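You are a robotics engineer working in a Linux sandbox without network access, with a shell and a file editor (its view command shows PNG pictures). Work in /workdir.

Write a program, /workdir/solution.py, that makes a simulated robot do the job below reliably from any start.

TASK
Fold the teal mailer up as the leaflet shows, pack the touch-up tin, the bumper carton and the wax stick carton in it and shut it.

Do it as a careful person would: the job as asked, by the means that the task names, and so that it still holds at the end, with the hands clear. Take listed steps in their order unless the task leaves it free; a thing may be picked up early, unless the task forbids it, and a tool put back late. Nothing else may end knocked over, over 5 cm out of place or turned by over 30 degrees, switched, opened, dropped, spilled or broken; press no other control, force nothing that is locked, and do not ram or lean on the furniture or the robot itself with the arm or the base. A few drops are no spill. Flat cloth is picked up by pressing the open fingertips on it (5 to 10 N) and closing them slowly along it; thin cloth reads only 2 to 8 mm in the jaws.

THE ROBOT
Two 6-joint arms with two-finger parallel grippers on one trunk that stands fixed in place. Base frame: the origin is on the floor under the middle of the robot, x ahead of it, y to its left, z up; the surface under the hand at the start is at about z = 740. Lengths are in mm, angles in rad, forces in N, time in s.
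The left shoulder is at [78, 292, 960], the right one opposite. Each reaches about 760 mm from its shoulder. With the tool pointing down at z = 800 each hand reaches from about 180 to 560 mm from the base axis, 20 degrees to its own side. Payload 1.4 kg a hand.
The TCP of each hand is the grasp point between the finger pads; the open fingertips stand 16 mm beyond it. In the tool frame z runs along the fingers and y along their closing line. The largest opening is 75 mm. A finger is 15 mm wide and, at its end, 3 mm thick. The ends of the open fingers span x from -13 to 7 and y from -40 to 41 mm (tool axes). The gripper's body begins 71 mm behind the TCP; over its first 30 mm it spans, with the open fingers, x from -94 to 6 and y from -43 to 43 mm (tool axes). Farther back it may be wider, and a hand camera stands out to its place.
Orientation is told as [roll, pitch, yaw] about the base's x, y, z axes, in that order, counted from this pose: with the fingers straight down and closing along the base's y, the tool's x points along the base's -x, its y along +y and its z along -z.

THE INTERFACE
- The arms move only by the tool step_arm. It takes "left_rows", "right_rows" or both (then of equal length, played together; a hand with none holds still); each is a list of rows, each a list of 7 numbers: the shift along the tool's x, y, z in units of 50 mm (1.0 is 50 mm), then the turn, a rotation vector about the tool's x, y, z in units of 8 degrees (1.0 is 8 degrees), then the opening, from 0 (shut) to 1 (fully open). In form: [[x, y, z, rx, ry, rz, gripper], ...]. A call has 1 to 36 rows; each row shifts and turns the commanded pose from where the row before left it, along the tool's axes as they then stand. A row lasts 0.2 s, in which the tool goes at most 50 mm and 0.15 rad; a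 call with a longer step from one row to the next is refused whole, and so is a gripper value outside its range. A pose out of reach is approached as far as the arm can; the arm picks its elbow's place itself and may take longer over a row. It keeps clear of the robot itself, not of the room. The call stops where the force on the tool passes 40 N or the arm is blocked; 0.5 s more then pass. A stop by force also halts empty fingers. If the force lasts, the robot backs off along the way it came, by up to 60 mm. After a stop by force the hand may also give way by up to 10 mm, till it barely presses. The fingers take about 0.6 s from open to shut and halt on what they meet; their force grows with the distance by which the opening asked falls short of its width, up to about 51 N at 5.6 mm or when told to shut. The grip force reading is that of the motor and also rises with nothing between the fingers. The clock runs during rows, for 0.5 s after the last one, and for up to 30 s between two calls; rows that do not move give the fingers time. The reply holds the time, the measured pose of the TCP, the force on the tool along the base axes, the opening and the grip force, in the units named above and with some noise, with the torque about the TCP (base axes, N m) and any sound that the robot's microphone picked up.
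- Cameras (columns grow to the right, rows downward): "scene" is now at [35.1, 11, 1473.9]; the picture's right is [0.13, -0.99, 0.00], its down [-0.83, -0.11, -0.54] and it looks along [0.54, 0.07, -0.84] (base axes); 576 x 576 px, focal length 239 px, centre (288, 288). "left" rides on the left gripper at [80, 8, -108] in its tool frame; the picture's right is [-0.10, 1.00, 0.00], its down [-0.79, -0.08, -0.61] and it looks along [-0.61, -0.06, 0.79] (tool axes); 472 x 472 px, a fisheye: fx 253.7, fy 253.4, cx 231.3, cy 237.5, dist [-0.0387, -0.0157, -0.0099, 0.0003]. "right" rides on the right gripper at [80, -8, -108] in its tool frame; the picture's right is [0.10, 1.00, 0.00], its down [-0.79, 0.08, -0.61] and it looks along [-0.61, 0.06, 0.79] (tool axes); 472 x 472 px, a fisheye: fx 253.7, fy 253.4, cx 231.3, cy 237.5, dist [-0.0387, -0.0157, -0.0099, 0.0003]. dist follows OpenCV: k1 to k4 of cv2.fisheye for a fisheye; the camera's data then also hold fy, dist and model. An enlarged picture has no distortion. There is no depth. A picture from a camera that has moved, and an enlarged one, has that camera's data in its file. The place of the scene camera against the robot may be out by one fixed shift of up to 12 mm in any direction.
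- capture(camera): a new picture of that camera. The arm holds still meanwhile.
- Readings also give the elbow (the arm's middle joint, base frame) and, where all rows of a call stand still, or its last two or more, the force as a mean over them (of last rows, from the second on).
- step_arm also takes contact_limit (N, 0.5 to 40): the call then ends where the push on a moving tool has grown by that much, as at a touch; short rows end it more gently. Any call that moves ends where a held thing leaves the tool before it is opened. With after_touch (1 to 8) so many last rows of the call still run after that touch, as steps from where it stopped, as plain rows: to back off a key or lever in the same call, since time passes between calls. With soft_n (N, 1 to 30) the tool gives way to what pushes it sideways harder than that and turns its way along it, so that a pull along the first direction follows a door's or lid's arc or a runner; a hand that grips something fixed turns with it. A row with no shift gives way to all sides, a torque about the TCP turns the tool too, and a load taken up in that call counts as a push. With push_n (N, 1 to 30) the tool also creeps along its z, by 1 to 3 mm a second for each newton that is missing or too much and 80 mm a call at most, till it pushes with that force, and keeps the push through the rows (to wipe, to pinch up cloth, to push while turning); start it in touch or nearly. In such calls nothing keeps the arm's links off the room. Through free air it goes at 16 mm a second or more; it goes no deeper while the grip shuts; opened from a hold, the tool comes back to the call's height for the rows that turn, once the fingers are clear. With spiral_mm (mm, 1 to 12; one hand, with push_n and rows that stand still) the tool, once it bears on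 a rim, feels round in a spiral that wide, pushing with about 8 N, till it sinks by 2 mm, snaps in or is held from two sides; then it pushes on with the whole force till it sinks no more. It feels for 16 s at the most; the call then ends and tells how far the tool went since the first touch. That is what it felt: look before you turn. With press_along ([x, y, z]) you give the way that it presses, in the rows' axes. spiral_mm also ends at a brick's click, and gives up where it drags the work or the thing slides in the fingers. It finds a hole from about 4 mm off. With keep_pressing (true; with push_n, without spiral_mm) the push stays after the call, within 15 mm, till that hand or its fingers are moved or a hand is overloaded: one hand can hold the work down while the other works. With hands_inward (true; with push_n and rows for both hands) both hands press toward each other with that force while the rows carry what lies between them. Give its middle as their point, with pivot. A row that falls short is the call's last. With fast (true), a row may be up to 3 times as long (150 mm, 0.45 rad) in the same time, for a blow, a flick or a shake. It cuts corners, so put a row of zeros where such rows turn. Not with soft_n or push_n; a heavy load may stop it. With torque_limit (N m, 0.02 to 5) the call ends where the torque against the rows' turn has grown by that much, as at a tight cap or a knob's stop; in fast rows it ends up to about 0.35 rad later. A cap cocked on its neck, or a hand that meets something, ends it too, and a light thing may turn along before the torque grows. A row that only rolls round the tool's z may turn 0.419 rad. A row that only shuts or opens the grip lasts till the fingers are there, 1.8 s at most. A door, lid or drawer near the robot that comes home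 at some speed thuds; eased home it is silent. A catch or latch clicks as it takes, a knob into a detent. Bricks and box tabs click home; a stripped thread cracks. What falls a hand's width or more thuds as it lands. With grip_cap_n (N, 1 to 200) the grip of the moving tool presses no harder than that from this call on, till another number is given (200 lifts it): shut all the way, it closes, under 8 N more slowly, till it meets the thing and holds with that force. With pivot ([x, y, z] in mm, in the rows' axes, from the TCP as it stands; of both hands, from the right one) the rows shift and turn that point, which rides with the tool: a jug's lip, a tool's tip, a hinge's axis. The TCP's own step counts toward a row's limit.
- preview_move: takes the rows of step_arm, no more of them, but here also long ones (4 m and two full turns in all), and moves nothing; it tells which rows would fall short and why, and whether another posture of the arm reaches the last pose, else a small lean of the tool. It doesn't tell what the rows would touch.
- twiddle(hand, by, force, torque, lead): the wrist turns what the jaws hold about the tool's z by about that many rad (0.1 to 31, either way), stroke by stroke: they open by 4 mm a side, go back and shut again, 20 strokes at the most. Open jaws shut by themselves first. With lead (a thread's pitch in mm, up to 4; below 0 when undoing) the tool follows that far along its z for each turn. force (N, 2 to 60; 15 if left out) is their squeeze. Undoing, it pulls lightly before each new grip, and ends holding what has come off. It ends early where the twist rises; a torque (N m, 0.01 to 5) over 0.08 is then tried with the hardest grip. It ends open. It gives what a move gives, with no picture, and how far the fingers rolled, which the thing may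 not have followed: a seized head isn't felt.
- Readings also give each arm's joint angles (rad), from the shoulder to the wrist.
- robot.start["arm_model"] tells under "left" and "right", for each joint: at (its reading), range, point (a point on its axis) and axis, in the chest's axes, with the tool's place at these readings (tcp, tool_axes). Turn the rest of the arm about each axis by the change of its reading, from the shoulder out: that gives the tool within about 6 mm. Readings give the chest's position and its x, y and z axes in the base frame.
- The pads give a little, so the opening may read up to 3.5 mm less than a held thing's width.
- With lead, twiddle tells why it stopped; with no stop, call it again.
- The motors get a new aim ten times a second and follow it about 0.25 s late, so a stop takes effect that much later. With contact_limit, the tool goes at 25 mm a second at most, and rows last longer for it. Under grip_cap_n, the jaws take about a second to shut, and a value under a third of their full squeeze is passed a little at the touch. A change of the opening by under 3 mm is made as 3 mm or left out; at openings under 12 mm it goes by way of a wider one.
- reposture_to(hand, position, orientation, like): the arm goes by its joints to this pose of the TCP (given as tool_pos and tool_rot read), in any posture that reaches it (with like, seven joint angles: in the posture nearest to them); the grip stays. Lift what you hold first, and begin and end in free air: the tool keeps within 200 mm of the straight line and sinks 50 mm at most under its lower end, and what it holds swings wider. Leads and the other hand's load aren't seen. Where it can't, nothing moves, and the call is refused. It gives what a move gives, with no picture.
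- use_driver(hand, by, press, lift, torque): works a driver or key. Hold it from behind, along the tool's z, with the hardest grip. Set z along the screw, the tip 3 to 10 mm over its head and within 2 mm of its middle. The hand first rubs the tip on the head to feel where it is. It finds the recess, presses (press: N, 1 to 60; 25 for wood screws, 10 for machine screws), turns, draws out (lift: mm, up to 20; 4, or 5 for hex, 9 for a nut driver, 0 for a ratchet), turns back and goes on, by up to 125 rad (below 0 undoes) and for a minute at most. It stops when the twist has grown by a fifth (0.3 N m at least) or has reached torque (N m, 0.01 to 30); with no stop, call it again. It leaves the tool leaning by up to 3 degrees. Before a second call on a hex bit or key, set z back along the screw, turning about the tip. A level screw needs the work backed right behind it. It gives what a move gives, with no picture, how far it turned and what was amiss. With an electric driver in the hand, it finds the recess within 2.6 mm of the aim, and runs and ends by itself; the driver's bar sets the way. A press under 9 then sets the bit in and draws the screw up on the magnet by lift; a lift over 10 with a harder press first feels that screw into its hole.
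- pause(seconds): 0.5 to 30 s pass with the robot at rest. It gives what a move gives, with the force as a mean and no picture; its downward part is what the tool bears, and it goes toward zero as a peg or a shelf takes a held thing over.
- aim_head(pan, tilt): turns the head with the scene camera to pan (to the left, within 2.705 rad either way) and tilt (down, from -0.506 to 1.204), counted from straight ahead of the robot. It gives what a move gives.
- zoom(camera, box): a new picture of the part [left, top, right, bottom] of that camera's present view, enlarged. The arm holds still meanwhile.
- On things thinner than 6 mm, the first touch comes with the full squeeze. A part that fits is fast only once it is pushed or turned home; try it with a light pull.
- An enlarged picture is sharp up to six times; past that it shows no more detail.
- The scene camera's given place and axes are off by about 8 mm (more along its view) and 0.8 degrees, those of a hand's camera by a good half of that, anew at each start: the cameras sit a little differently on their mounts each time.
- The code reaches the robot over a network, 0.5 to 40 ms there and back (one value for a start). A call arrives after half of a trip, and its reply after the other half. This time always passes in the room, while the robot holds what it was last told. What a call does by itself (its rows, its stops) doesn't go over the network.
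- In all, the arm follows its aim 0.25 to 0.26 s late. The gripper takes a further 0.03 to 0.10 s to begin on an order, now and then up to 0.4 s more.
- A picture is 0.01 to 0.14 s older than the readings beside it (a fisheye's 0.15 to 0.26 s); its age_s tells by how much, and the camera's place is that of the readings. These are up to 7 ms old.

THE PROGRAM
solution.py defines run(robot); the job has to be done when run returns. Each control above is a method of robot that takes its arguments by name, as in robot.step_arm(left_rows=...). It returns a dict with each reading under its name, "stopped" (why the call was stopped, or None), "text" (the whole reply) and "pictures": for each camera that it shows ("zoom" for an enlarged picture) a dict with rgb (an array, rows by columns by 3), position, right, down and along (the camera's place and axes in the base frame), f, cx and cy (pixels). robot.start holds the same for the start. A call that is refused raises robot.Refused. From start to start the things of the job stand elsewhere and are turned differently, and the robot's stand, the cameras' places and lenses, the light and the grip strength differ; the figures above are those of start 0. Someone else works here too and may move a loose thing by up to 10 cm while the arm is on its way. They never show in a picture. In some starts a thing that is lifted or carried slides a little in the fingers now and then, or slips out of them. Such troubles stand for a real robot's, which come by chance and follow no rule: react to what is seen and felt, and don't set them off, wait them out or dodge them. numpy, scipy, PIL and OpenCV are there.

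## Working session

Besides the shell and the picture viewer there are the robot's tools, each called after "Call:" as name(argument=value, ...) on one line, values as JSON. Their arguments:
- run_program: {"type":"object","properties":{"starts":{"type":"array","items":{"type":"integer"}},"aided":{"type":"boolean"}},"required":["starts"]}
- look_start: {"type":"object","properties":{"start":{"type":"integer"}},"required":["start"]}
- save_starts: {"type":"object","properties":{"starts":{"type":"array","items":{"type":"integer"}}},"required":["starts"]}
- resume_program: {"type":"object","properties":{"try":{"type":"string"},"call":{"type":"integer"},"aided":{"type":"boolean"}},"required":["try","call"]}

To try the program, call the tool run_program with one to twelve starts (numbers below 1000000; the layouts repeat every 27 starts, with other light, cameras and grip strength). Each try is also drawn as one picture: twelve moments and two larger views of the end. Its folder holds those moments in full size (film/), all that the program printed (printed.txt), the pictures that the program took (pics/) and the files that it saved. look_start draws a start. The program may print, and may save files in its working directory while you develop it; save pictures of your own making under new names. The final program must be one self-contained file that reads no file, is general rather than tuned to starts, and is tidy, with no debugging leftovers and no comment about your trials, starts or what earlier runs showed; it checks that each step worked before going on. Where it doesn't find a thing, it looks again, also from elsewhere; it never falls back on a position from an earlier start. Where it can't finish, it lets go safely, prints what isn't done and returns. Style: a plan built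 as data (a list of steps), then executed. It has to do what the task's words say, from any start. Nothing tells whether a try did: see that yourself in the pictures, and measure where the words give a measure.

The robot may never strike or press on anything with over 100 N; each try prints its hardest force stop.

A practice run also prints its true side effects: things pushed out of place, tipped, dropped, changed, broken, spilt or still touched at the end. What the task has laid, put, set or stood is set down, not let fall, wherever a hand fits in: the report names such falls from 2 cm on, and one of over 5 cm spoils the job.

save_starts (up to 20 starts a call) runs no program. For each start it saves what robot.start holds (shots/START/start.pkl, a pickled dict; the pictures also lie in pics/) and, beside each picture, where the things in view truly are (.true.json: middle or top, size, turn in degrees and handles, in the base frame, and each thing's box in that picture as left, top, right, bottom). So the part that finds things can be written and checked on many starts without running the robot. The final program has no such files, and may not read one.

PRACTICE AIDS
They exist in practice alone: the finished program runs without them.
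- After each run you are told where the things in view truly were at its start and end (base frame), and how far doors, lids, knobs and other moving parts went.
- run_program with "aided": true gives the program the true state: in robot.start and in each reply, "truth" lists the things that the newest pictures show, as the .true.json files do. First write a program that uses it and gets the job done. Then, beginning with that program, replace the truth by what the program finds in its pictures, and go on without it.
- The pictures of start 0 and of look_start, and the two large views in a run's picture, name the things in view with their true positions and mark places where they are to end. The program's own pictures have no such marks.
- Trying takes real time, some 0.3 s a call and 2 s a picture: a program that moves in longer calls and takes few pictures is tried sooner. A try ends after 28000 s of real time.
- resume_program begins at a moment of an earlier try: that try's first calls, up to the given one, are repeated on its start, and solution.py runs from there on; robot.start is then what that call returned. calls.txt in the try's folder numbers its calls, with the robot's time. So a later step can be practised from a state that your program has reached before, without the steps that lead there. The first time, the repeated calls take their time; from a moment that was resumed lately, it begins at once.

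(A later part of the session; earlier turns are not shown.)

```bash
cd /workdir; cat track.py mount.py bot.py
```

```text
NAMES=list(PANELS); HINGES=NAMES[1:]
def _line(n):
    while n!='base': yield n; n=PANELS[n][0]
MOVES=np.array([[h in _line(n) for h in HINGES] for n in NAMES])
def _rim(step=4):
    rows=[]; maps=[]
    for k,(n,(par,o,d,P)) in enumerate(PANELS.items()):
        P=np.array(P,float); m=np.zeros((620,620),np.uint8); cv2.fillPoly(m,[np.round((P+310)*8).astype(np.int32)],1,shift=3); maps.append(m)
        loops=[(P,1)]+[(np.array([(su*95,sv*18),(su*100,sv*18),(su*100,sv*42),(su*95,sv*42)],float),-1) for su in(1,-1) for sv in(1,-1) if n=='base']
        for Q,sg in loops:
            sg*=np.sign(np.sum(Q[:,0]*np.roll(Q[:,1],-1)-Q[:,1]*np.roll(Q[:,0],-1)))
            for a,b in zip(Q,np.roll(Q,-1,0)):
                L=np.linalg.norm(b-a)
                if L<6: continue
                t=(b-a)/L; c=max(1,int((L-3)/step))
                for s in (np.arange(c)+.5)/c*(L-3)+1.5:
                    p=a+t*s
                    if n.endswith('inner') and abs(p[0])>246 and 16<abs(p[1])<44: continue
                    rows.append([k,*p,0,sg*t[1],-sg*t[0],0])
    rows=np.array(rows); return rows[:,0].astype(int),rows[:,1:4],rows[:,4:],np.array(maps)
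RIM_K,RIM_P,RIM_N,RASTER=_rim()
def hits(X,P):
    """for rays from the camera through the points P: the share of the way at which each panel is met (inf: missed)"""
    Y=inv(X); o=Y[:,None,:3,3]; d=np.einsum('kij,nj->kni',Y[:,:3,:3],P); t=-o[...,2]/(d[...,2]+1e-12)
    uv=np.clip(o[...,:2]+t[...,None]*d[...,:2]+310.5,0,619).astype(int)
    return np.where((RASTER[np.arange(len(X))[:,None],uv[...,1],uv[...,0]]>0)&(t>0),t,np.inf)
class View:
    def __init__(s,pic,hulls=(),own=(),pose=None):
        s.cam=Cam(pic); s.pose=T(s.cam.R,s.cam.p) if pose is None else pose; s.rgb=pic['rgb']
        x=cv2.GaussianBlur(s.rgb.astype(np.float32),(0,0),0.7); s.chroma=x[...,1]-x[...,0]; s.hue=s.chroma/(x[...,1]+x[...,0]+10)
        s.teal=np.clip((s.hue-.05)/.2,0,1); m=np.ones(s.hue.shape,np.uint8)
        if s.cam.k is not None: m[:]=0; cv2.circle(m,tuple(int(c) for c in s.cam.c),int(s.cam.f[0]*1.02),1,-1)
        grey=((s.hue>-.09)&(s.hue<.14)|(x.max(2)<14)).astype(np.uint8); grey=cv2.morphologyEx(grey,cv2.MORPH_OPEN,np.ones((5,5)))
        robot=grey&cv2.dilate(s.cover(hulls),np.ones((25,25)))|s.cover(own)
        s.free=(m>0)&(cv2.dilate(robot,np.ones((7,7)))==0)
    def cover(s,hulls):
        m=np.zeros(s.hue.shape,np.uint8)
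        for V in hulls:
            V=ap(inv(s.pose),V); V=np.vstack([V,(V[:,None]+V[None]).reshape(-1,3)/2]); V=V[V[:,2]>15]
            if len(V)>2: cv2.fillConvexPoly(m,cv2.convexHull(np.clip(s.cam.pix(V),-3000,3000).astype(np.int32)),1)
        return m
    def at(s,img,q,fill=0): return map_coordinates(img,[q[...,1]-.5,q[...,0]-.5],order=1,cval=fill)
    def open(s,q):
        i=np.floor(q).astype(int); H,W=s.free.shape
        return (i[...,0]>2)&(i[...,0]<W-3)&(i[...,1]>2)&(i[...,1]<H-3)&s.free[np.clip(i[...,1],0,H-1),np.clip(i[...,0],0,W-1)]
    def rim(s,G,ang,keep=None):
        """the edge points of the card that should show: index, place in the camera, pixel, outward normal in the picture, whether card lies beyond"""
        X=G@np.array(list(fold(ang).values())); i=np.arange(len(RIM_K)) if keep is None else np.nonzero(keep)[0]; Y=X[RIM_K[i]]
        side=-np.sign(np.sum(Y[:,:3,2]*Y[:,:3,3],1))
        P=np.einsum('nij,nj->ni',Y[:,:3,:3],RIM_P[i])+Y[:,:3,3]+Y[:,:3,2]*side[:,None]*MID; N=np.einsum('nij,nj->ni',Y[:,:3,:3],RIM_N[i])
        q=s.cam.pix(P); t=s.cam.pix(P+np.cross(Y[:,:3,2],N)*.1)-q; n=np.c_[t[:,1],-t[:,0]]; n/=np.linalg.norm(n,axis=1)[:,None]+1e-12
        n*=np.sign(np.sum(n*(s.cam.pix(P+N*.1)-q),1))[:,None]
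        dist=np.linalg.norm(P,axis=1); H=hits(X,P); H[RIM_K[i],np.arange(len(i))]=np.inf
        ok=((1-H.min(0))*dist<2)&(P[:,2]>.3*dist)
        facing=-np.sum(N*P,1)/dist; step=N+P/dist[:,None]*facing[:,None]; step/=np.linalg.norm(step,axis=1)[:,None]+1e-9
        behind=hits(X,P+step*(dist*3.5/s.cam.f[0])[:,None]).min(0)<np.inf
        ok&=~behind|(CUT[i]&(facing*2*MID*s.cam.f[0]/dist>1.2))
        return i[ok],P[ok],q[ok],n[ok],behind[ok],X
    def contrast(s,q,n,w=2.5):
        a=s.at(s.chroma,q-n*w); b=s.at(s.chroma,q+n*w)
        return np.clip((a-b)/(np.abs(a)+6),0,1)*s.at(s.teal,q-n*w)
    def score(s,G,ang,keep=None,slack=(0,)):
        i,P,q,n,_,_=s.rim(G,ang,keep); o=s.open(q)
        return np.max([s.contrast(q+n*d,n) for d in slack],0)[o].sum(),o.sum()
    def match(s,q,n,w):
        d=np.arange(-w-2.5,w+2.51,.5); S=q[:,None]+d[None,:,None]*n[:,None]; g=s.at(s.chroma,S); t=s.at(s.teal,S); j=np.arange(5,len(d)-5)
        drop=np.clip((g[:,j-4]-g[:,j+4])/(np.abs(g[:,j-4])+6),0,1)*t[:,j-5]*s.open(S[:,j]); slope=g[:,j-1]-g[:,j+1]
        peak=(slope>=g[:,j-2]-g[:,j])&(slope>=g[:,j]-g[:,j+2])&(slope>1)
        c=drop*peak*(drop>.3)*(1-.5*np.abs(d[j])/w); k=j[c.argmax(1)]; r=np.arange(len(q))
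        shift=(g[r,k]-(g[r,k-4]+g[r,k+4])/2)/np.maximum(g[r,k-1]-g[r,k+1],1e-3)
        return d[k]+np.clip(shift,-1,1),c.max(1)>0
def _cut():
    c=np.ones(len(RIM_K),bool); out=np.round(RIM_P[:,:2]+RIM_N[:,:2]*1.6+310).astype(int); slot=(RIM_K==0)&(np.abs(RIM_P[:,0])<101)&(np.abs(RIM_P[:,1])<45)
    return slot|~RASTER[:,out[:,1],out[:,0]].any(0)
CUT=_cut()
def refine(v,G,ang,loose,S,widths=(20,12,8,5,3,3)):
    """G: the mailer in the camera, S: its covariance; loose: how many degrees each crease may differ from ang"""
    a0=np.array([ang.get(h,0) for h in HINGES],float); a=a0.copy(); m=len(a); x=np.zeros(m+6)
    prior=block_diag(np.diag([1/(loose.get(h,.01)*D)**2 for h in HINGES]),inv(S))
    for w in widths:
        i,P,q,n,behind,X=v.rim(G,dict(zip(HINGES,a))); seen=np.bincount(RIM_K[i[v.open(q)]],minlength=len(NAMES))
        r,ok=v.match(q,n,w); i,P,q,n,r=i[ok],P[ok],q[ok],n[ok],r[ok]
        g=np.stack([np.sum((v.cam.pix(P+e*.1)-q)*n,1)/.1 for e in np.eye(3)],1); J=np.zeros((len(i),len(x))); J[:,m:]=np.c_[g,np.cross(P,g)]
        for j,h in enumerate(HINGES):
            _,o,e,_=PANELS[h]; J[:,j]=MOVES[RIM_K[i],j]*(np.cross(P-ap(X[j+1],(*o,0)),g)@(X[j+1][:3,:3]@A(e[1],-e[0],0)))
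        dx=np.zeros(len(x))
        for it in range(5):
            wt=1/(1+((r-J@dx)/max(w/4,.8)/(2 if it==0 else 1))**2)**(1 if w>4 else 2)/max(w/2,1.5)**2
            H=J.T@(J*wt[:,None])+prior; dx=np.linalg.solve(H,J.T@(wt*r)-prior@x)
        x+=dx; a=a0+x[:m]/D; G=T(vr(dx[m+3:]),dx[m:m+3])@G
    good=np.abs(r-J@dx)<1.3; C=inv(H)
    return dict(G=G,x=x[m:],C=C[m:,m:],ang=dict(zip(HINGES,a)),sure=dict(zip(HINGES,np.sqrt(np.diag(C))/D)),seen=dict(zip(NAMES,seen)),
        good=dict(zip(NAMES,np.bincount(RIM_K[i[good]],minlength=len(NAMES)))),share=good.sum()/max(seen.sum(),1),count=good.sum())
def scan(v,G,ang,h,angles):
    keep=MOVES[RIM_K,HINGES.index(h)]; S=np.array([v.score(G,dict(ang,**{h:a}),keep,(-2,0,2)) for a in angles])
    return S[:,0]-.35*S[:,1]
TIP_OUTLINES={-1:[(-19,27),(-2.2,1.3),(0,0),(2.4,1.5),(6.7,17),(7.2,40)],1:[(0,40),(-2.9,8),(-2.3,1.5),(0,0),(2.3,1.3),(22,28.5)]}
TIP_APEX=(5.3,39,14.6)
def nominal_mount(h):
    s=-SIDE[h]; return T(Rot.from_matrix(np.array([[-.097*s,.995,0],[-.787,-.077*s,-.612],[-.609,-.06*s,.791]]).T).as_matrix(),(80,8*s,-108))
def find_mount(h,pic,E):
    """the hand camera's place in the tool frame, from where the open fingertips show"""
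    c=Cam(pic); g=np.log(cv2.GaussianBlur(pic['rgb'][...,1].astype(np.float32),(0,0),.6)+10); s=1 if h=='left' else -1; tips=[]; seen=[]; worst=9
    for m in(-1,1):
        O=np.array(TIP_OUTLINES[m*s],float)*(s,1); P=[];N=[]
        for a,b in zip(O,O[1:]):
            L=np.linalg.norm(b-a); k=int(min(L/2+3,10)); P+=list(a+(b-a)*((np.arange(k)+.5)/k)[:,None]); N+=[A(b[1]-a[1],a[0]-b[0])/L*s]*k
        P=np.array(P); N=np.array(N); tip=A(*TIP_APEX)*(1,m,1); q=c.pix(ap(inv(E),tip))
        for span,step in((20,1),(1,.1)):
            d=np.arange(-span,span+.01,step); Q=q+np.stack(np.meshgrid(d,d),-1).reshape(-1,2); S=Q[:,None]+P-.5
            e=np.clip(map_coordinates(g,(S+N).T[::-1],order=1)-map_coordinates(g,(S-N).T[::-1],order=1),-.2,.9).mean(0); q=Q[e.argmax()]
        tips.append(tip); seen.append(q); worst=min(worst,e.max())
    f=least_squares(lambda t:(c.pix(ap(inv(T(p=t)@E),tips))-seen).ravel(),np.zeros(3))
    return T(p=f.x)@E,worst,np.abs(f.fun).max()
class Trouble(Exception): pass
TIP=A(2,0,16)
class Way:
    """a waypoint of the right hand in the mailer's frame (the left hand takes its mirror image)"""
    def __init__(s,p,R,g=None,f=None,tip=TIP,ang=None,step=25):
        s.p,s.R,s.g,s.f,s.tip,s.ang,s.step=A(*p),R,g,f,A(*tip),ang,step
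    def of(s,h):
        m=A(SIDE[h],1,1); t=A(1,SIDE[h],1); R=m[:,None]*s.R*t
        return T(R,s.p*m-R@(s.tip*t)),s.tip*t,(A(*s.f)*m if s.f is not None else np.zeros(3))
class Arm:
    K=A(80,80,80,12,10,10)
    def lag(s):
        """how far each joint trails its command, going down and going up"""
        W,J,P=s.c.fk(s.qd); weight=np.zeros(6)
        for p,kg,n in((ap(W,(-35,0,-110)),1,6),(P[3],.6,3),(P[2],.9,2)): weight[:n]+=kg*9.81e-3*np.sum(np.cross(p-P,A(0,0,-1))*J[3:].T,1)[:n]
        rub=A(8.2,6.7,9.4,13.6,14.7,14.3)+A(0,2.6,2.3,7.7,15.8,0)*np.abs(weight); sag=A(0,.6,.3,3.5,11.4,0)*weight
        return (-rub-sag)/1000,(rub-sag)/1000
    def __init__(s,h,r):
        s.h=h; s.motor=Chain(r['arm_model'][h]); s.c=Chain(r['arm_model'][h]); s.read(r); s.mount=nominal_mount(h)
        s.sent=s.now.copy(); s.qd=s.qc=s.q.copy(); s.off=np.zeros(6); s.g=s.gap/75; s.load=np.zeros(3); s.tip=TIP; s.short=0
    now=property(lambda s:s.c.fk(s.q)[0])
    want=property(lambda s:s.c.fk(s.qd)[0])
    def read(s,r):
        h=s.h; s.F=A(*r[h+'_wrist_force']); s.gap=r[h+'_finger_gap']
        s.q=s.motor.ik(T(rpy(r[h+'_tool_rot']),r[h+'_tool_pos']),np.array(r[h+'_joint angles'])[s.c.keep],clip=False)[0]
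    def row(s,g):
        qc=s.qd+s.off
        if s.load.any():
            M,J,_=s.c.fk(s.qd); qc=qc+(J[:3].T@s.load+J[3:].T@np.cross(M[:3,:3]@s.tip,s.load))/1000/s.K
        s.qc=np.clip(qc,s.c.lim[:,0]+.01,s.c.lim[:,1]-.01); s.g=g
        return s.motor.fk(s.qc)[0],g
    def follow(s,M,g):
        q,e=s.c.ik(M,s.qd,s.tip); d=q-s.qd; s.qd=q; s.short=max(s.short,e)
        lo,hi=s.lag(); s.off=np.where(d>0,np.minimum(s.off+d*8,hi),np.maximum(s.off+d*8,lo))
        return s.row(g)
    def trim(s):
        e=s.qd-s.q; lag=s.off+e; lo,hi=s.lag()
        s.off=np.clip(np.where(e>.0012,np.maximum(lag,hi),np.where(e<-.0012,np.minimum(lag,lo),s.off)),lo*2,hi*2)
        return s.row(s.g)
    def parts(s): return armparts(s.h,s.c,s.q,s.gap)
class Bot:
    def __init__(s,robot):
        s.robot=robot; s.r=robot.start; s.truth=s.r.get('truth',[]); s.a={h:Arm(h,s.r) for h in HANDS}; s.n=0; s.ang={h:0. for h in HINGES}; s.M=np.eye(4)
        s.x=np.zeros(21); s.P=np.diag(np.r_[1,1,.01,np.tile(np.r_[A(.7,1,1,3,3,4)*D,6,4,3],2)]**2)
    def place(s,M,mm=15,deg=3):
        s.M=M; s.P[:3]=0; s.P[:,:3]=0; s.unsure(mm,deg)
    def unsure(s,mm,deg): s.P[:3,:3]+=np.diag(A(mm,mm,deg*D)**2)
    def where(s,h): a=s.a[h]; return ap(inv(s.M)@a.now,a.tip)*A(SIDE[h],1,1)
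    def miss(s,h): a=s.a[h]; return s.M[:3,:3].T@(ap(a.now,a.tip)-ap(a.want,a.tip))*A(SIDE[h],1,1)
    def take(s,r):
        s.n+=1; s.r=r; s.truth=r.get('truth',s.truth); s.clicks=getattr(s,'clicks',0)+str(r.get('heard','')).count('click')
        for a in s.a.values(): a.read(r)
        trace(s)
    def play(s,aims,**how):
        """sends the hands through their lists of commanded poses"""
        n=len(next(iter(aims.values()))); i=0
        while i<n:
            rows={h:[] for h in aims}; at={h:[s.a[h].sent] for h in aims}; index=[]
            while i<n and len(index)<36:
                d={h:inv(at[h][-1])@aims[h][i][0] for h in aims}; k=math.ceil(max(max(norm(x[:3,3])/49,norm(rv(x[:3,:3]))/.148,.1) for x in d.values()))
                for h,x in d.items():
                    t=x[:3,3]/k; w=rv(x[:3,:3])/k; at[h].append(at[h][-1]@T(vr(w),t)); rows[h].append([*map(float,t/50),*map(float,w/(8*D)),float(np.clip(aims[h][i][1],0,1))])
                index.append(i); i+=k==1
            r=s.robot.step_arm(**{h+'_rows':x for h,x in rows.items()},**how); s.take(r); stop=r['stopped']
            short={h:re.search(r'row (\d+):.*?short by ([\d.]+) mm and ([\d.]+) rad',r.get(h+' hand out of reach, approached as far as the arm can','')) for h in aims}
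            last=min([int(m[1]) for m in short.values() if m]+[len(index)])
            for h in aims:
                a=s.a[h]; M,N=at[h][last-1:last+1]; m=short[h]
                if m and int(m[1])==last: d=inv(M)@N; t,w=norm(d[:3,3]),norm(rv(d[:3,:3])); N=mix(M,N,max(1-(float(m[2])/t if t>100*w else float(m[3])/(w+1e-9)),0))
                a.sent=a.motor.fk(a.q)[0] if stop else N
            if stop and 'left the tool' in stop: i=min(index[int(re.search(r'row (\d+)',stop)[1])-1]+1,n-1)
            elif stop or any(short.values()):
                for h in aims: a=s.a[h]; a.qd=a.q.copy(); a.off=a.motor.ik(a.sent,a.q,clip=False)[0]-a.q; a.load=np.zeros(3)
                raise Trouble('a hand was held up')
    def go(s,h,*ways,hold=1,trim=0,frame=None,**how):
        """h: a hand, 'both', or {hand: waypoints}"""
        ways=h if isinstance(h,dict) else {k:ways for k in(HANDS if h=='both' else (h,))}
        rows={k:[] for k in ways}; F=s.M if frame is None else frame
        for i in range(max(map(len,ways.values()))):
            legs={}; n=1
            for k,w in ways.items():
                w=w[min(i,len(w)-1)]; a=s.a[k]; N,tip,f=w.of(k); N=F@N; d=inv(a.want)@N
                n=max(n,math.ceil(norm(ap(d,tip)-tip)/w.step-.01),math.ceil(norm(rv(d[:3,:3]))/D/6-.01)); a.tip=tip
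                legs[k]=(a.want@T(p=tip),N@T(p=tip),a.g,a.g if w.g is None else w.g,a.load,F[:3,:3]@f,dict(s.ang),w.ang or {})
            for j in range(1,n+1):
                t=j/n
                for k,(M,N,g0,g1,f0,f1,a0,a1) in legs.items():
                    a=s.a[k]; a.load=f0+(f1-f0)*t; rows[k].append(a.follow(mix(M,N,t)@T(p=-a.tip),g0+(g1-g0)*t))
                    for c,x in a1.items():
                        c=c if c in a0 else k+' '+c; s.ang[c]=a0[c]+(x-a0[c])*t
                planned(s)
        for k in ways: rows[k]+=[s.a[k].row(s.a[k].g) for _ in range(hold)]
        for k in ways:
            if s.a[k].short>2: log('UNREACH',k,round(s.a[k].short),s.a[k].qd/D)
            s.a[k].short=0
        s.play(rows,**how)
        for i in range(trim):
            bad=[k for k in ways if norm(s.miss(k))>1]
            if not bad: break
            s.play({k:[s.a[k].trim()]*2 for k in bad})
    def wait(s,t): s.take(s.robot.pause(seconds=t))
    def picture(s,h):
        r=s.robot.capture(camera=h); s.n+=1; s.truth=r.get('truth',s.truth); return r['pictures'][h]
    def view(s,h,pic=None):
        a=s.a[h]; own=a.parts()
        return View(pic or s.picture(h),s.a[OTHER[h]].parts().values(),[v for k,v in own.items() if k[0]=='f' and k!='fore' or k in('rail','motor')],a.now@a.mount)
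    def calibrate(s,h,pic):
        E,sharp,miss=find_mount(h,pic,nominal_mount(h))
        if sharp>.25 and miss<1.5: s.a[h].mount=E
        log('mount',h,E[:3,3],round(sharp,2),round(miss,1))
    def sight(s,h,tag='',moved=1.5,pic=None,**loose):
        """looks at the mailer with a hand's camera and corrects its place, its creases and the arm's joint errors"""
        a=s.a[h]; v=s.view(h,pic); L={c:(.5 if abs(x)<1 else 3) for c,x in s.ang.items()}
        for k,x in loose.items(): k=k.replace('_',' '); L[k if k in L else h+' '+k]=x
        s.unsure(moved,moved/3); W,J,_=a.c.fk(a.q); Rt=v.pose[:3,:3].T; own=slice(3,12) if h=='left' else slice(12,21)
        def twist(p): return np.block([[Rt,-Rt@skew(v.pose[:3,3]-p)],[0*Rt,Rt]])
        H=np.zeros((6,21)); H[:,:3]=twist(s.M[:3,3])[:,[0,1,5]]; H[:,own]=-twist(W[:3,3])@np.c_[J,np.eye(6,3)]
        play=twist(ap(W,TIP))*A(1.3,1.3,1.3,.4*D,.4*D,.4*D); S=H@s.P@H.T+play@play.T
        G=inv(v.pose)@s.M; ang=dict(s.ang); r=refine(v,G,ang,L,S)
        for c in HINGES:
            if L[c]>3 and r['good'][c]<.7*r['seen'][c]+4:
                span=np.arange(max(s.ang[c]-4*L[c],-3 if s.ang[c]>=0 else -70),min(s.ang[c]+4*L[c],178),2.5); guess=dict(ang,**{c:span[scan(v,r['G'],r['ang'],c,span).argmax()]})
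                t=refine(v,G,guess,L,S)
                if t['count']>r['count']+3: r,ang=t,guess
        old=s.where(h); r['ok']=r['count']>40 and r['share']>.45
        if r['ok']:
            K=s.P@H.T@inv(S); dx=K@r['x']; s.P=s.P-K@(S-r['C'])@K.T; s.x+=dx; s.M=flat(*(s.M[:2,3]+dx[:2]),yaw_of(s.M)+dx[2]/D)
            for b,x in zip(s.a.values(),dx[3:].reshape(2,9)): b.c.bias=b.c.bias+x[:6]; b.c.shift=b.c.shift+x[6:]
            a.c.shift=s.x[own][6:]; a.c.shift=a.c.shift+ap(s.M@inv(a.mount@r['G']),a.tip)-ap(a.now,a.tip)
            for c in HINGES:
                if L[c]>1 and r['sure'][c]<.7*L[c]: s.ang[c]=r['ang'][c]
        sighted(s,h,v,r,old,tag)
        if not r['ok']: raise Trouble('lost sight of the mailer')
        return r
```

```bash
cd /workdir; cat steps.py plan.py e26.py go.sh mk.sh last.sh e28_close.py e29.py
```

```text
PARK=Way((260,300,170),ori(270,10,150))
def park(b,h='both'): b.go(h,PARK,frame=DESK)
def drag(b,N,pts={'left':(-120,0),'right':(120,0)}):
    R=ori(300)
    def W(h,X,z,f=None,**k): p=ap(inv(DESK)@X,(*pts[h],0)); return Way((p[0]*SIDE[h],p[1],z),R,0,f,**k)
    b.go({h:[W(h,b.M,70),W(h,b.M,35)] for h in HANDS},frame=DESK)
    for h in HANDS: b.sight(h,'drag')
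    b.go({h:[W(h,b.M,8,step=10),W(h,b.M,2,(0,0,-6),step=3)] for h in HANDS},frame=DESK)
    for i in range(3):
        M=b.M; pts={h:ap(inv(M)@b.a[h].now,TIP)[:2] for h in HANDS}; w={}
        if max(norm(ap(N,(*p,0))-ap(M,(*p,0))) for p in pts.values())<5: break
        for h in HANDS:
            d=(ap(N,(*pts[h],0))-ap(M,(*pts[h],0)))@DESK[:3,:3]*A(SIDE[h],1,1)
            w[h]=[W(h,mix(M,N,t),2,d/max(norm(d),5)*2.5+A(0,0,-6),step=8) for t in np.linspace(0,1,5)[1:]]+[W(h,N,2,(0,0,-6))]
        b.go(w,frame=DESK); b.M=N; far=max(norm(ap(N,(*p,0))-ap(M,(*p,0))) for p in pts.values())
        b.sight('left','dragged',moved=3+far/8); b.sight('right','dragged'); tell(b,'dragged',*HANDS)
    pts={h:ap(inv(b.M)@b.a[h].now,TIP)[:2] for h in HANDS}
    b.go({h:[W(h,b.M,3),W(h,b.M,12),W(h,b.M,70)] for h in HANDS},frame=DESK)
def anchor(b,h,p,R,gap,force=22,over=90,spread=0):
    """presses the mailer onto the table with the fingertips; spreading them props its front wall up from inside"""
    up=-R[:,2]; b.go(h,Way(A(*p,0)+up*over,R,gap/75),Way(A(*p,0)+up*25,R),hold=2); b.sight(h,'anchor'); b.go(h,Way(A(*p,3)+up*6,R,step=8),hold=0)
    if spread: b.go(h,Way((*p,8),R,spread/75,step=2),hold=2,trim=1); b.ang.update({k:min(b.ang[k],85) for k in('front','back')})
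    b.go(h,*[Way((*p,2),R,f=(0,0,-force*t*t),step=3) for t in np.linspace(.2,1,9)]); b.hold=(h,p,R,force); b.gap=gap; tell(b,f'held {b.a[h].F}',h)
def let_go(b,over=90):
    h,p,R,force=b.hold; up=-R[:,2]; b.go(h,*[Way((*p,2),R,f=(0,0,-force*t*t)) for t in np.linspace(.8,.2,5)],Way((*p,6),R),Way((*p,10),R,getattr(b,'gap',44)/75,step=2),Way(A(*p,0)+up*over,R)); b.hold=None
def braced(b,h,*ways,**k):
    """moves a hand while the one that holds the mailer down pushes back against it"""
    if not b.hold: return b.go(h,*ways,**k)
    o,p,R,force=b.hold
    return b.go({h:ways,o:[Way((*p,2),R,f=(.4*w.f[0],-.4*w.f[1],-force) if w.f is not None else (0,0,-force)) for w in ways]},**k)
def named(h,n): return n if n in PANELS else h+' '+n
def spot(b,h,panel,p,**ang):
    """where a point of the flat blank is, in the right hand's terms"""
    m=A(SIDE[h],1,1); return ap(fold(dict(b.ang,**{named(h,k):x for k,x in ang.items()}))[named(h,panel)],A(*p,0)[:3]*m)*m
def lift(b,h,panels,edge,goal,top=62,finger=-1,tilt=0,lean=8,wide=75,first=90):
    """bends a flat panel up by its edge: the inner face of an open finger bears on the edge, always along the panel"""
    panel=panels[-1]; _,o,d,outline=PANELS[named('right',panel)]; d=A(*d,0); r=(A(*edge)-o)@d[:2]+len(panels)-1; hinge=A(*edge,0)-r*d; out=math.atan2(d[1],d[0])/D
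    up=A(0,0,1); moved=2; need=1.05*np.ptp(np.array(outline)@A(d[1],-d[0]))/r; deep=0
    def W(a,x=0,z=0,push=0,bend=0,down=0,**k):
        c,s=cs(a); e=c*d+s*up; R=ori(out+90*finger,lean+deep,out+180)@ry(-np.interp(a,(10,40),(0,tilt)))
        gap=min(wide,np.interp(a,(20,60),(75,55)))
        return Way(hinge+(r+x)*e+(z-1+min(a/5,2))*up,R,gap/75,-push*e+bend*(c*up-s*d)-down*up,(3,gap/2*finger,16-deep),**k)
    def height(): return spot(b,h,panel,edge)[2]-MID
    b.go(h,W(0,9,90))
    for attempt in range(6):
        deep=0; b.go(h,W(0,12,19+height()),hold=2); b.sight(h,'lift',moved=moved,**{p:12 if p==panel else 3 for p in panels}); now=max(math.asin(height()/r)/D,0); tell(b,f'bend {height():.0f}')
        if height()>goal: return b.go(h,W(0,20,100))
        down=4*(now<3); deep=0 if down else min(height(),9); firm=8 if deep<5 else 5; end=top if deep>4 else min(top,first)
        b.go(h,W(now,7,8,step=7),W(now,7,down=down/2,step=3),W(now,7,down=down),trim=0 if down else 2)
        braced(b,h,*[W(now,7-7*t,0,(firm+.75*down)*t,0,down) for t in np.linspace(0,1,9)[1:]]); tell(b,'in',h)
        braced(b,h,W(now,0,0,firm+down/2,0,down/2),W(now,0,0,firm,0,down/4),hold=0); moved=2
        for lo,hi in itertools.pairwise(np.linspace(now,end,math.ceil((end-now)/24)+1)):
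            braced(b,h,*[W(a,0,0,firm,need*min((a-now)/15,1),step=4,ang={panel:a}) for a in np.linspace(lo,hi,5)[1:]],hold=0); a=hi; b.picture(h); tell(b,round(a),h)
            if b.miss(h)@(cs(a)[0]*d+cs(a)[1]*up)<-18: moved=5; break
        else: b.wait(2)
        rest=max(now,(a-12)*.5); braced(b,h,W(a,0,0,4,need),W(a,0),W(a,10+deep,step=8),W(a/2,14+deep,ang={panel:rest}))
    raise Trouble('the edge would not come up')
def raise_back(b,h,top):
    """one open finger goes under the root of the lifted wing and swings the lid and the back wall up"""
    def W(a,r=20,below=0,f=0,w=33,**k):
        X=fold({'back':a,'right wing':w})['right wing']; c,s=cs(np.interp(a,(0,30,100),(-15,5,45)))
        y=X[:3,2]; z=X[:3,:3]@A(-c,-s,0)
        return Way(ap(X,(92.4+r,186,-MID-below)),np.c_[np.cross(y,z),y,z],40/75,y*f,(3,-20,16),**k)
    b.go(h,W(0,110,0,w=45),W(0,85,14),hold=2); b.sight(h,'wing',wing=8); wing=b.ang[h+' wing']
    b.go(h,W(0,66,7+60*math.sin(max(33-wing,0)*D),step=8),W(0,40,6,step=6),W(0,22,3,step=4)); tell(b,'under',h)
    for lo,hi in((0,30),(30,top)):
        b.go(h,*[W(a,f=2,step=10,ang={'back':a,'wing':36}) for a in np.linspace(lo,hi,8)[1:]]); tell(b,hi,h)
    b.wait(3); rest=top*.47
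    b.go(h,*[W(a,ang={'back':max(a,rest)}) for a in np.linspace(top,rest,6)[1:]],W(rest-8,30,6),W(rest-8,100,10,ang={'wing':32}),hold=2); b.sight(h,'rest',back=10,lid=6,wing=8); tell(b,'rest')
def back_way(a,off=0,u=78,**k):
    r=np.interp(a,(0,40,120,150),(128,120,120,105)); c,s=cs(a); yaw=np.interp(a,(0,15,50,90,150),(-22,-18,-5,5,0)); off=off+5
    return Way((u,56.5+r*c+off*s,max(5,r*s-off*c)),rz(yaw)@ori(270,56,180),0,**k)
def press_wall(b,h,wall,u,R,goal=165):
    """presses a wall that lies folded over the base down hard, so that its crease sets at a right angle"""
    sv=1 if wall=='back' else -1
    def W(a,f): c,s=cs(a); return Way((u,sv*(56.4+57*c+4.5*s),57*s-4.5*c),R,0,(0,-sv*min(.6*f,4),-f))
    def reached(): p=b.where(h); return math.atan2(p[2]-MID-3,sv*p[1]-56.4)/D
    b.go(h,*[W(a,f) for a,f in zip(np.linspace(141,150,12),np.linspace(3,23,12))],hold=10); tell(b,f'{reached():.0f}',h)
    for f in(25.5,26.5,28,30):
        b.go(h,W(152,f),hold=12); b.picture(h); tell(b,f'{f} {reached():.0f} {b.a[h].F}',h)
        if reached()>goal: break
    b.wait(3); b.ang.update({f'{k} {wall} ear':np.interp(reached(),(145,154,166),(0,-15,-41)) for k in HANDS}); b.go(h,*[W(152,f*t) for t in(.8,.6,.4,.2)],W(145,0))
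def crease_back(b,h):
    """a shut finger bends the back wall over by the lid, then slides down onto the wall and presses it"""
    def W(a,r,u,R,f=0,**k): c,s=cs(a); return Way((u,56.5+r*c+5*s,r*s-5*c),R,0,(0,-s*f,c*f),step=12,**k)
    over=((114,115,78,ori(295,45,195)),(131,100,62,ori(305,30,215)),(139,80,48,ori(310,18,240)),(142,60,40,ori(310,18,245)))
    now=b.ang['back']
    b.go(h,back_way(now,15,200),back_way(now,15,170),hold=2); b.sight(h,'lid',back=8); now=b.ang['back']; b.go(h,back_way(now,15))
    b.go(h,*[back_way(a,ang={'back':a}) for a in np.linspace(now,100,6)[1:]]); tell(b,100,h)
    for x in over: b.go(h,W(*x,f=2*(x[1]>90),ang={'back':x[0]}),hold=0); b.picture(h); tell(b,x[0],h)
    press_wall(b,h,'back',40,over[-1][-1]); snap(b)
    b.go(h,*[W(x[0]-5,*x[1:],ang={'back':x[0]-5}) for x in over[::-1]],back_way(100,ang={'back':96}),back_way(84),back_way(84,0,180),hold=2); b.sight(h,'rest',back=10,lid=6,**{k+'_back_ear':12 for k in HANDS}); tell(b,'rest')
def push_wing(b,h,r,**goal):
    """pushes the lid back by one of its wings"""
    R=ori(350,48,112); now={k:b.ang[named(h,k)] for k in goal}
    def W(t,off=0,out=0,**k):
        ang={c:now[c]+(x-now[c])*t for c,x in goal.items()}
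        return Way(spot(b,h,'wing',(92.4+r,186,MID+4+off),**ang)+A(out,0,0),R,0,ang=ang if t else None,**k)
    b.go(h,W(0,25,70),W(0,22),hold=2); b.sight(h,'wing',back=4,lid=3,wing=6); now={k:b.ang[named(h,k)] for k in goal}
    b.go(h,W(0,4),*[W(t,step=8) for t in(.25,.5,.75,1)],hold=5); b.picture(h); tell(b,'pushed',h)
    b.go(h,W(.5,step=10),W(0,15),hold=2); b.ang.update({named(h,k):x*.7+now[k]*.3 for k,x in goal.items()}); b.sight(h,'rest',back=8,lid=5,wing=12); tell(b,'rest')
def flatten_wing(b,h): push_wing(b,h,45,wing=-32,lid=-6)
def lean_lid(b,h): push_wing(b,h,25,back=72,wing=20)
def crease_front(b,h,u=-20):
    """a shut finger takes the lifted front wall by its edge, bends it over and presses it down until its crease has set"""
    def W(a,off=0,f=0,**k):
        c,s=cs(a); C,S=cs(max(a,90)); off+=4.5; R=ori(350,np.interp(a,(60,140),(7,22)),np.interp(a,(60,140),(90,125)))
        return Way((u,-56.4-69*c+12*C-off*S,max(69*s-12*S-off*C,4)),R,0,(0,f*s,f*c),**k)
    w=W(b.ang['front'],8); b.go(h,Way(w.p+A(0,0,90),w.R,0),Way(w.p+A(0,0,30),w.R),hold=2); b.sight(h,'front',front=8); now=b.ang['front']
    b.go(h,W(now,8,step=8),W(now))
    for lo,hi in((now,90),(90,140)):
        if lo<hi: braced(b,h,*[W(a,f=3,step=10,ang={'front':a}) for a in np.linspace(lo,hi,8)[1:]]); tell(b,hi,h)
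    press_wall(b,h,'front',u,W(140).R)
    braced(b,h,*[W(a,ang={'front':max(a,96)}) for a in np.linspace(145,82,6)[1:]]); w=W(82,5); b.go(h,Way(w.p+A(0,0,60),w.R),hold=2); b.sight(h,'rest',front=8,**{k+'_front_ear':12 for k in HANDS}); tell(b,'rest')
EAR_POSES={'front':((275,58,178),(270,58,172),(270,58,165),(275,58,170)),'back':((280,58,180),(272,58,148),(270,56,110),(270,54,100))}
def fold_ear(b,h,wall,top=155,secs=3):
    """a shut finger sweeps an ear round its crease, far enough that it springs back to a right angle"""
    ear=wall+' ear'; sv,z=(1,29) if wall=='back' else (-1,22)
    def W(a,off=0,up=0,f=0,**k):
        r=np.interp(a,(0,90,140),(44,33,42))
        X=fold({wall:b.ang[wall],'right '+ear:a})['right '+ear]
        R=ori(*[np.interp(a,(0,45,90,150),c) for c in zip(*EAR_POSES[wall])]); off+=np.interp(a,(-45,0),(8,0))
        return Way(ap(X,(100+r,sv*(56.4+z),-MID-4-off))-R[:,2]*up,R,0,X[:3,2]*f,**k)
    now=b.ang[h+' '+ear]; b.go(h,W(now,12,up=130),W(now,12,up=55),hold=2); b.sight(h,'ear',**{ear:6,wall:4}); tell(b,'over',h)
    b.go(h,W(now,12,step=12))
    for lo,hi in((now,min(now+50,50)),(min(now+50,50),90),(90,top)):
        b.go(h,*[W(a,f=1.2*(a>100),step=8,ang={ear:a}) for a in np.linspace(lo,hi,6)[1:]]); b.picture(h); tell(b,hi,h)
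    b.wait(secs); rest=top*.57
    b.go(h,*[W(a,step=10,ang={ear:max(a,rest)}) for a in np.linspace(top,rest-10,6)[1:]],W(rest-10,6,up=40),W(rest-10,6,up=70),hold=2); b.sight(h,'rest',**{ear:10,wall:4}); tell(b,'rest')
def firmly(b,h,ways,more=None,most=5):
    """goes through the waypoints one by one, leaning harder on whatever holds the hand back"""
    more=np.zeros(3) if more is None else more
    for w in ways:
        w.f=more+(0 if w.f is None else A(*w.f)); braced(b,h,w,hold=0); more[:]=np.clip(more-.15*b.miss(h),-most,most)
def roll_side(b,h,v=-8):
    """raises a side wall; one finger then holds it up while the other turns the inner wall over the ears, and the two pinch its tabs home"""
    def state(outer,bend): top=np.interp(bend,(40,55,125,140),(8,15,80,88)); return {'outer':outer,'top':top,'inner':bend-top}
    def point(outer,bend,s,off=0): return ap(fold({'right '+k:x for k,x in state(outer,bend).items()})['right inner'],(179.2+s,v,-MID-off))
    def W(p,lean,gap,f=(0,0),**k): return Way(p,ry(lean)@ori(270,30,90),gap/75,(-f[0],0,-f[1]),(2,gap/2,16),**k)
    def rising(outer,s,gap,bend=40): return W(point(outer,bend,s,1),57,gap,2.5*cs(65-outer)*(1,-1),step=8,ang=state(outer,bend))
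    def turning(bend,s):
        p=point(90,bend,s); d=p-A(104.8,v,min(np.interp(bend,(55,125),(60,54)),p[2]))
        f=np.interp(bend,(55,90,125,150,180),(4,2.5,2,1,0)),np.interp(bend,(55,90,125,150,180),(3,5.5,5,4,2))
        return W(p,math.atan2(d[2],-d[0])/D,norm(d)+np.interp(bend,(95,115),(3,0)),f,step=8,ang=state(90,bend))
    e=spot(b,h,'inner',(247.5,v)); more=np.zeros(3)
    b.go(h,W((290,v,90),57,0),W((270,v,20),57,0),W((e[0]+14,v,6),57,0,step=10),W((max(e[0]-e[2],200),v,6),57,0,step=6),W(point(0,50,30,1),57,0,step=5),W(point(0,50,13,1),57,0,step=5)); tell(b,'under',h)
    for name,path in(('up',[rising(*x) for x in((8,13,0),(20,13,0),(35,13,0),(50,13,0))]),('upright',[rising(*x) for x in((63,13,6),(74,14,16),(83,15,26,48))]+[turning(55,16)])):
        firmly(b,h,path,more); b.picture(h); tell(b,f'{name} {more}',h)
    for path in(((70,16),(81,16),(92,17)),((103,17),(114,18),(125,19),(135,22)),((139,33),(140,45),(141,48)),((153,48),(163,48))):
        firmly(b,h,[turning(*x) for x in path],more); b.picture(h); tell(b,path[-1],h)
    R=ori(270,30,90); b.clicks=0
    for grip in(6,9,12):
        b.go(h,Way((98,v,28),R,20/75,step=3),Way((100,v,30),R,0),hold=5,grip_cap_n=200); st(b,h,'pinch')
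        b.go(h,Way((100,v,30),R,14/75),hold=3); b.go(h,Way((100,v,30),R,0),hold=8,grip_cap_n=grip)
        for z,f in((26,.5),(22,1),(18,1.5)):
            if b.clicks<2: b.go(h,Way((100,v,z),R,0,(0,0,-f*grip),step=2),hold=4); st(b,h,z)
        b.go(h,Way((99,v,22),R,24/75),hold=3,grip_cap_n=200)
        if b.clicks>1: break
    else: raise Trouble('the tabs did not click')
    b.ang.update({h+' top':81.5,h+' inner':98,h+' front ear':90,h+' back ear':90,'front':90,'back':88})
    b.go(h,Way((99,v-40,100),R),hold=2); b.picture(h); tell(b,'rolled')
def straighten(b,h,wall,top=92):
    """pushes the front or back wall upright from outside"""
    sv=1 if wall=='back' else -1
    def W(a,off=0,up=0,f=0,**k):
        w=back_way(a,off,**k) if sv>0 else Way(ap(fold({wall:a})[wall],(90,-105,-MID-off-10)),ori(270,56,180),0,**k)
        w.p-=w.R[:,2]*up; w.f=(0,-sv*f,0); return w
    now=b.ang[wall]; b.go(h,W(now,14,150),W(now,14,100 if sv>0 else 60),hold=2); b.sight(h,'wall',**{wall:6}); now=b.ang[wall]
    b.go(h,W(now,14),W(now)); firmly(b,h,[W(a,f=1.5,ang={wall:a}) for a in(*np.linspace(now,top,4)[1:],top)]); b.wait(2); b.picture(h); tell(b,'pushed',h)
    b.go(h,W(top),W(80,10,step=6),W(80,10,100 if sv>0 else 60),hold=2); b.sight(h,'rest',**{wall:6}); tell(b,'rest'); b.go(h,W(80,10,150))
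def tuck_way(b,g,back=0,f=None,step=25,**ang):
    X=fold(dict(b.ang,**ang))['tuck']; z=-X[:3,:3]@A(*cs(50),0); y=X[:3,2]
    return Way(ap(X,(50,247,0))-back*z,np.c_[np.cross(y,z),y,z],g/75,f,ang=ang or None,step=step)
def hold_lid(b,h):
    """takes the upright tuck flap between the fingers and bears down on it"""
    b.go(h,tuck_way(b,50,150),tuck_way(b,50,85),hold=2); b.sight(h,'tuck',moved=3,lid=4,tuck=4)
    b.go(h,tuck_way(b,50),tuck_way(b,14),trim=1); b.go(h,tuck_way(b,0),hold=4); b.go(h,tuck_way(b,0,f=(0,0,-3)),tuck_way(b,0,f=(0,0,-6))); tell(b,'holding',h)
def release_lid(b,h): b.go(h,tuck_way(b,0),tuck_way(b,20),tuck_way(b,40),tuck_way(b,40,110))
def fold_wing(b,h,top=160):
    """a shut finger sweeps a wing of the lid round its crease, far enough that it springs back to a right angle"""
    def W(a,off=0,up=0,f=0,**k):
        X=fold(dict(b.ang,**{'right wing':a}))['right wing']; R=ori(*[np.interp(a,(0,45,90,150),c) for c in zip(*EAR_POSES['back'])])
        return Way(ap(X,(92.4+np.interp(a,(0,90,140),(46,38,46)),186,-MID-4-off))-R[:,2]*up,R,0,X[:3,2]*f,**k)
    now=b.ang[h+' wing']; b.go(h,W(now,14,up=130),W(now,14,up=55),hold=2); b.sight(h,'wing',wing=6,lid=3); now=b.ang[h+' wing']; tell(b,'over',h)
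    b.go(h,W(now,12,step=12))
    for lo,hi in((now,50),(50,100),(100,top)):
        b.go(h,*[W(a,f=2*(a>15),step=8,ang={'wing':a}) for a in np.linspace(lo,hi,6)[1:]]); b.picture(h); tell(b,hi,h)
    b.wait(3); rest=top*.58
    b.go(h,*[W(a,step=10,ang={'wing':max(a,rest)}) for a in np.linspace(top,rest-10,6)[1:]],W(rest-10,6,up=40),W(rest-10,6,up=70),hold=2); b.sight(h,'rest',wing=10,lid=3); tell(b,'rest')
def bend_tuck(b,h):
    """the hand that holds the tuck flap turns it round its crease"""
    for lid,t in((-3,25),(-8,55),(-15,80),(-20,98)): b.go(h,tuck_way(b,0,f=(0,0,-6),step=8,lid=lid,tuck=t)); b.picture(h); tell(b,t,h)
    b.wait(2); b.go(h,tuck_way(b,0,f=(0,0,-4),step=8,lid=-5,tuck=70),tuck_way(b,0,step=8,lid=0,tuck=54)); release_lid(b,h); b.sight(h,'rest',moved=4,lid=6,tuck=8); tell(b,'rest')
def corner_way(b,lid,tuck,s,tilt,off=0,f=0,u=0,step=6):
    """one fingertip on the tuck flap, s from its crease, the other across the corner on the lid"""
    X=fold(dict(b.ang,lid=lid,tuck=tuck)); R=rx(tilt)@ori(0,28,180); p=ap(X['tuck'],(u,235+s,-MID-off)); n=-X['lid'][:3,2]
    across=R[:,1]*np.sign(R[1,1]); gap=((ap(X['lid'],(u,235,-MID-off))-p)@n)/(across@n)
    return Way(p,R,min(gap,75)/75,R[:,2]*f,(2,-min(gap,75)/2*np.sign(R[1,1]),16),dict(lid=lid,tuck=tuck),step)
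def shut_lid(b,h):
    """straddles the corner between lid and tuck flap, so that the opening sets their angle, and steers the flap in behind the front wall"""
    W=lambda *a,**k:corner_way(b,*a,**k); lid,t=b.ang['lid'],b.ang['tuck']
    w=W(lid,t,44,0,6); b.go(h,Way(w.p+A(0,0,50),w.R,w.g,tip=w.tip),w,hold=2); b.sight(h,'corner',lid=4,tuck=4)
    for x in((8,70,44,0),(16,85,44,0),(24,98,42,0),(32,108,40,2),(45,113,38,10),(57,113,36,20),(63,110,34,26),(68,105,32,30)):
        b.go(h,W(*x,f=3),hold=2); b.picture(h); tell(b,x,h); snap(b,(0,0,100),150)
SWAP=Way((230,-30,190),ori(300,30,180))
def swap(b): b.go('both',SWAP)
def hand(b,h,w): b.go(h,w)
PLAN=[
 ('drag1',[(drag,flat(328,0,-90))]),
 ('wing',[(anchor,'left',(105,186),ori(270,15,90),50),(lift,'right',('wing',),(152.5,186),20,50),(let_go,)]),
 ('raise',[(anchor,'left',(60,0),ori(0,38,115),0),(raise_back,'right',108),(let_go,)]),
 ('drag2',[(drag,flat(408,0,-90),{'left':(-205,0),'right':(205,0)})]),
 ('back',[(anchor,'left',(210,0),ori(270),50),(crease_back,'right')]),
 ('lean',[(lean_lid,'right'),(let_go,)]),
 ('frontlift',[(park,'right'),(anchor,'left',(42,-8),ori(345,36,175),0,23,130),(lift,'right',('front',),(72,-125.3),26,68,1,10,12,40,27),(let_go,130)]),
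 ('front',[(anchor,'left',(174,2),ori(0,35,180),44,26,110),(crease_front,'right'),(let_go,)]),
 ('rightears',[(swap,),(anchor,'left',(50,0),ori(0,26,180),30,22,90,75),(fold_ear,'right','back'),(fold_ear,'right','front'),(let_go,)]),
 ('leftears',[(swap,),(anchor,'right',(50,0),ori(0,26,180),30,22,90,75),(fold_ear,'left','back'),(fold_ear,'left','front')]),
 ('leftlift',[(let_go,25),(anchor,'right',(60,-18),ori(0,17,172),0,22,40),(lift,'left',('outer','top','inner'),(247.5,-5),14,56,-1,24)]),
 ('straight',[(straighten,'left','back',89),(straighten,'left','front',90)]),
 ('leftroll',[(roll_side,'left'),(hand,'left',SWAP),(let_go,110),(swap,)]),
 ('flatten',[(anchor,'left',(55,-18),ori(0,17,172),0,22,110),(flatten_wing,'right')]),
 ('rightlift',[(lift,'right',('outer','top','inner'),(247.5,-5),14,54,-1,24)]),
 ('rightroll',[(roll_side,'right'),(hand,'right',SWAP),(let_go,110),(swap,)]),
 ('leftwing',[(hold_lid,'right'),(fold_wing,'left'),(hand,'left',SWAP),(release_lid,'right'),(swap,)]),
 ('rightwing',[(hold_lid,'left'),(fold_wing,'right'),(hand,'right',SWAP)]),
 ('tuck',[(bend_tuck,'left'),(swap,)]),
 ('shut',[(shut_lid,'right')]),
]
def main(robot):
    b=load(robot,FROM) if FROM else begin(robot); on=not FROM
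    for name,calls in PLAN:
        if on:
            log('==',name)
            for f,*a in calls: f(b,*a)
            save(b,name)
            if name==UPTO: break
        on=on or FROM.endswith('/'+name+'.ck')
#!/bin/bash
# usage: go.sh FROMSTEP|- UPTO [run-prefix] : builds solution.py to go on after step FROMSTEP, prints try and call
cd /workdir; f=""
if [ "$1" != "-" ]; then f=$(ls /workdir/runs/$3*/$1.ck | tail -1); d=$(dirname $f); echo $(basename $d) $(grep "SAVED $1 " $d/log.txt); fi
cat base.py card.py track.py mount.py bot.py steps.py plan.py dev.py e26.py > solution.py; echo "FROM='$f'; UPTO='$2'" >> solution.py
#!/bin/bash
cd /workdir; cat base.py card.py track.py mount.py bot.py steps.py dev.py "$@" > solution.py
#!/bin/bash
# usage: last.sh [cols size glob]
d=$(ls -d /workdir/runs/* | tail -1); cd $d; echo $d
[ -z "$NOP" ] && cat log.txt
f=$(ls ${3:-v*.png} 2>/dev/null); [ -n "$f" ] && python3 /workdir/mont.py /tmp/a.png ${1:-4} ${2:-400} $f
def main(robot):
    b=load(robot,'/workdir/runs/080_start0/shut.ck'); h='right'; b.M=b.M@T(p=(-2,8,0))
    b.go(h,corner_way(b,68,108,32,30,f=6),hold=3); b.picture(h); tell(b,'deeper',h)
    def L(lid,tilt,gap,f,off=0):
        R=rx(tilt)@ori(0,28,180); X=fold(dict(b.ang,lid=lid))['lid']
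        return Way(ap(X,(0,200,-MID-off)),R,gap/75,X[:3,2]*f,(2,gap/2*np.sign(R[1,1]),16),step=5)
    b.go(h,L(66,25,50,5),L(68,15,70,5),hold=2); b.picture(h); tell(b,'opened',h); snap(b,(0,0,70),150)
    for lid,f in((76,6),(84,6),(90,6),(92,8),(93,12)):
        b.go(h,L(lid,5,70,f),hold=3); b.picture(h); tell(b,lid,h)
    b.wait(3)
    b.go(h,L(90,5,70,4),L(90,5,70,0),L(90,5,70,0,10),L(90,5,70,0,60),hold=3); b.picture(h); tell(b,'off',h); b.go(h,SWAP); b.wait(10); b.picture(h); tell(b,'off',h); snap(b,(0,0,70),150); log(truth_of(b.truth)[1])
def main(robot):
    b=Bot(robot); out={'start':robot.start}
    b.go('both',Way((430,210,210),ori(270,10,60)),frame=DESK,hold=3)
    out['scene']=robot.capture(camera='scene'); c=Cam(out['scene']['pictures']['scene']); u,v=c.proj(A(450,0,740))
    out['zoom']=robot.zoom(camera='scene',box=[float(x) for x in(u-190,v-190,u+190,v+190)])
    pickle.dump(out,open('survey.pkl','wb'))
```

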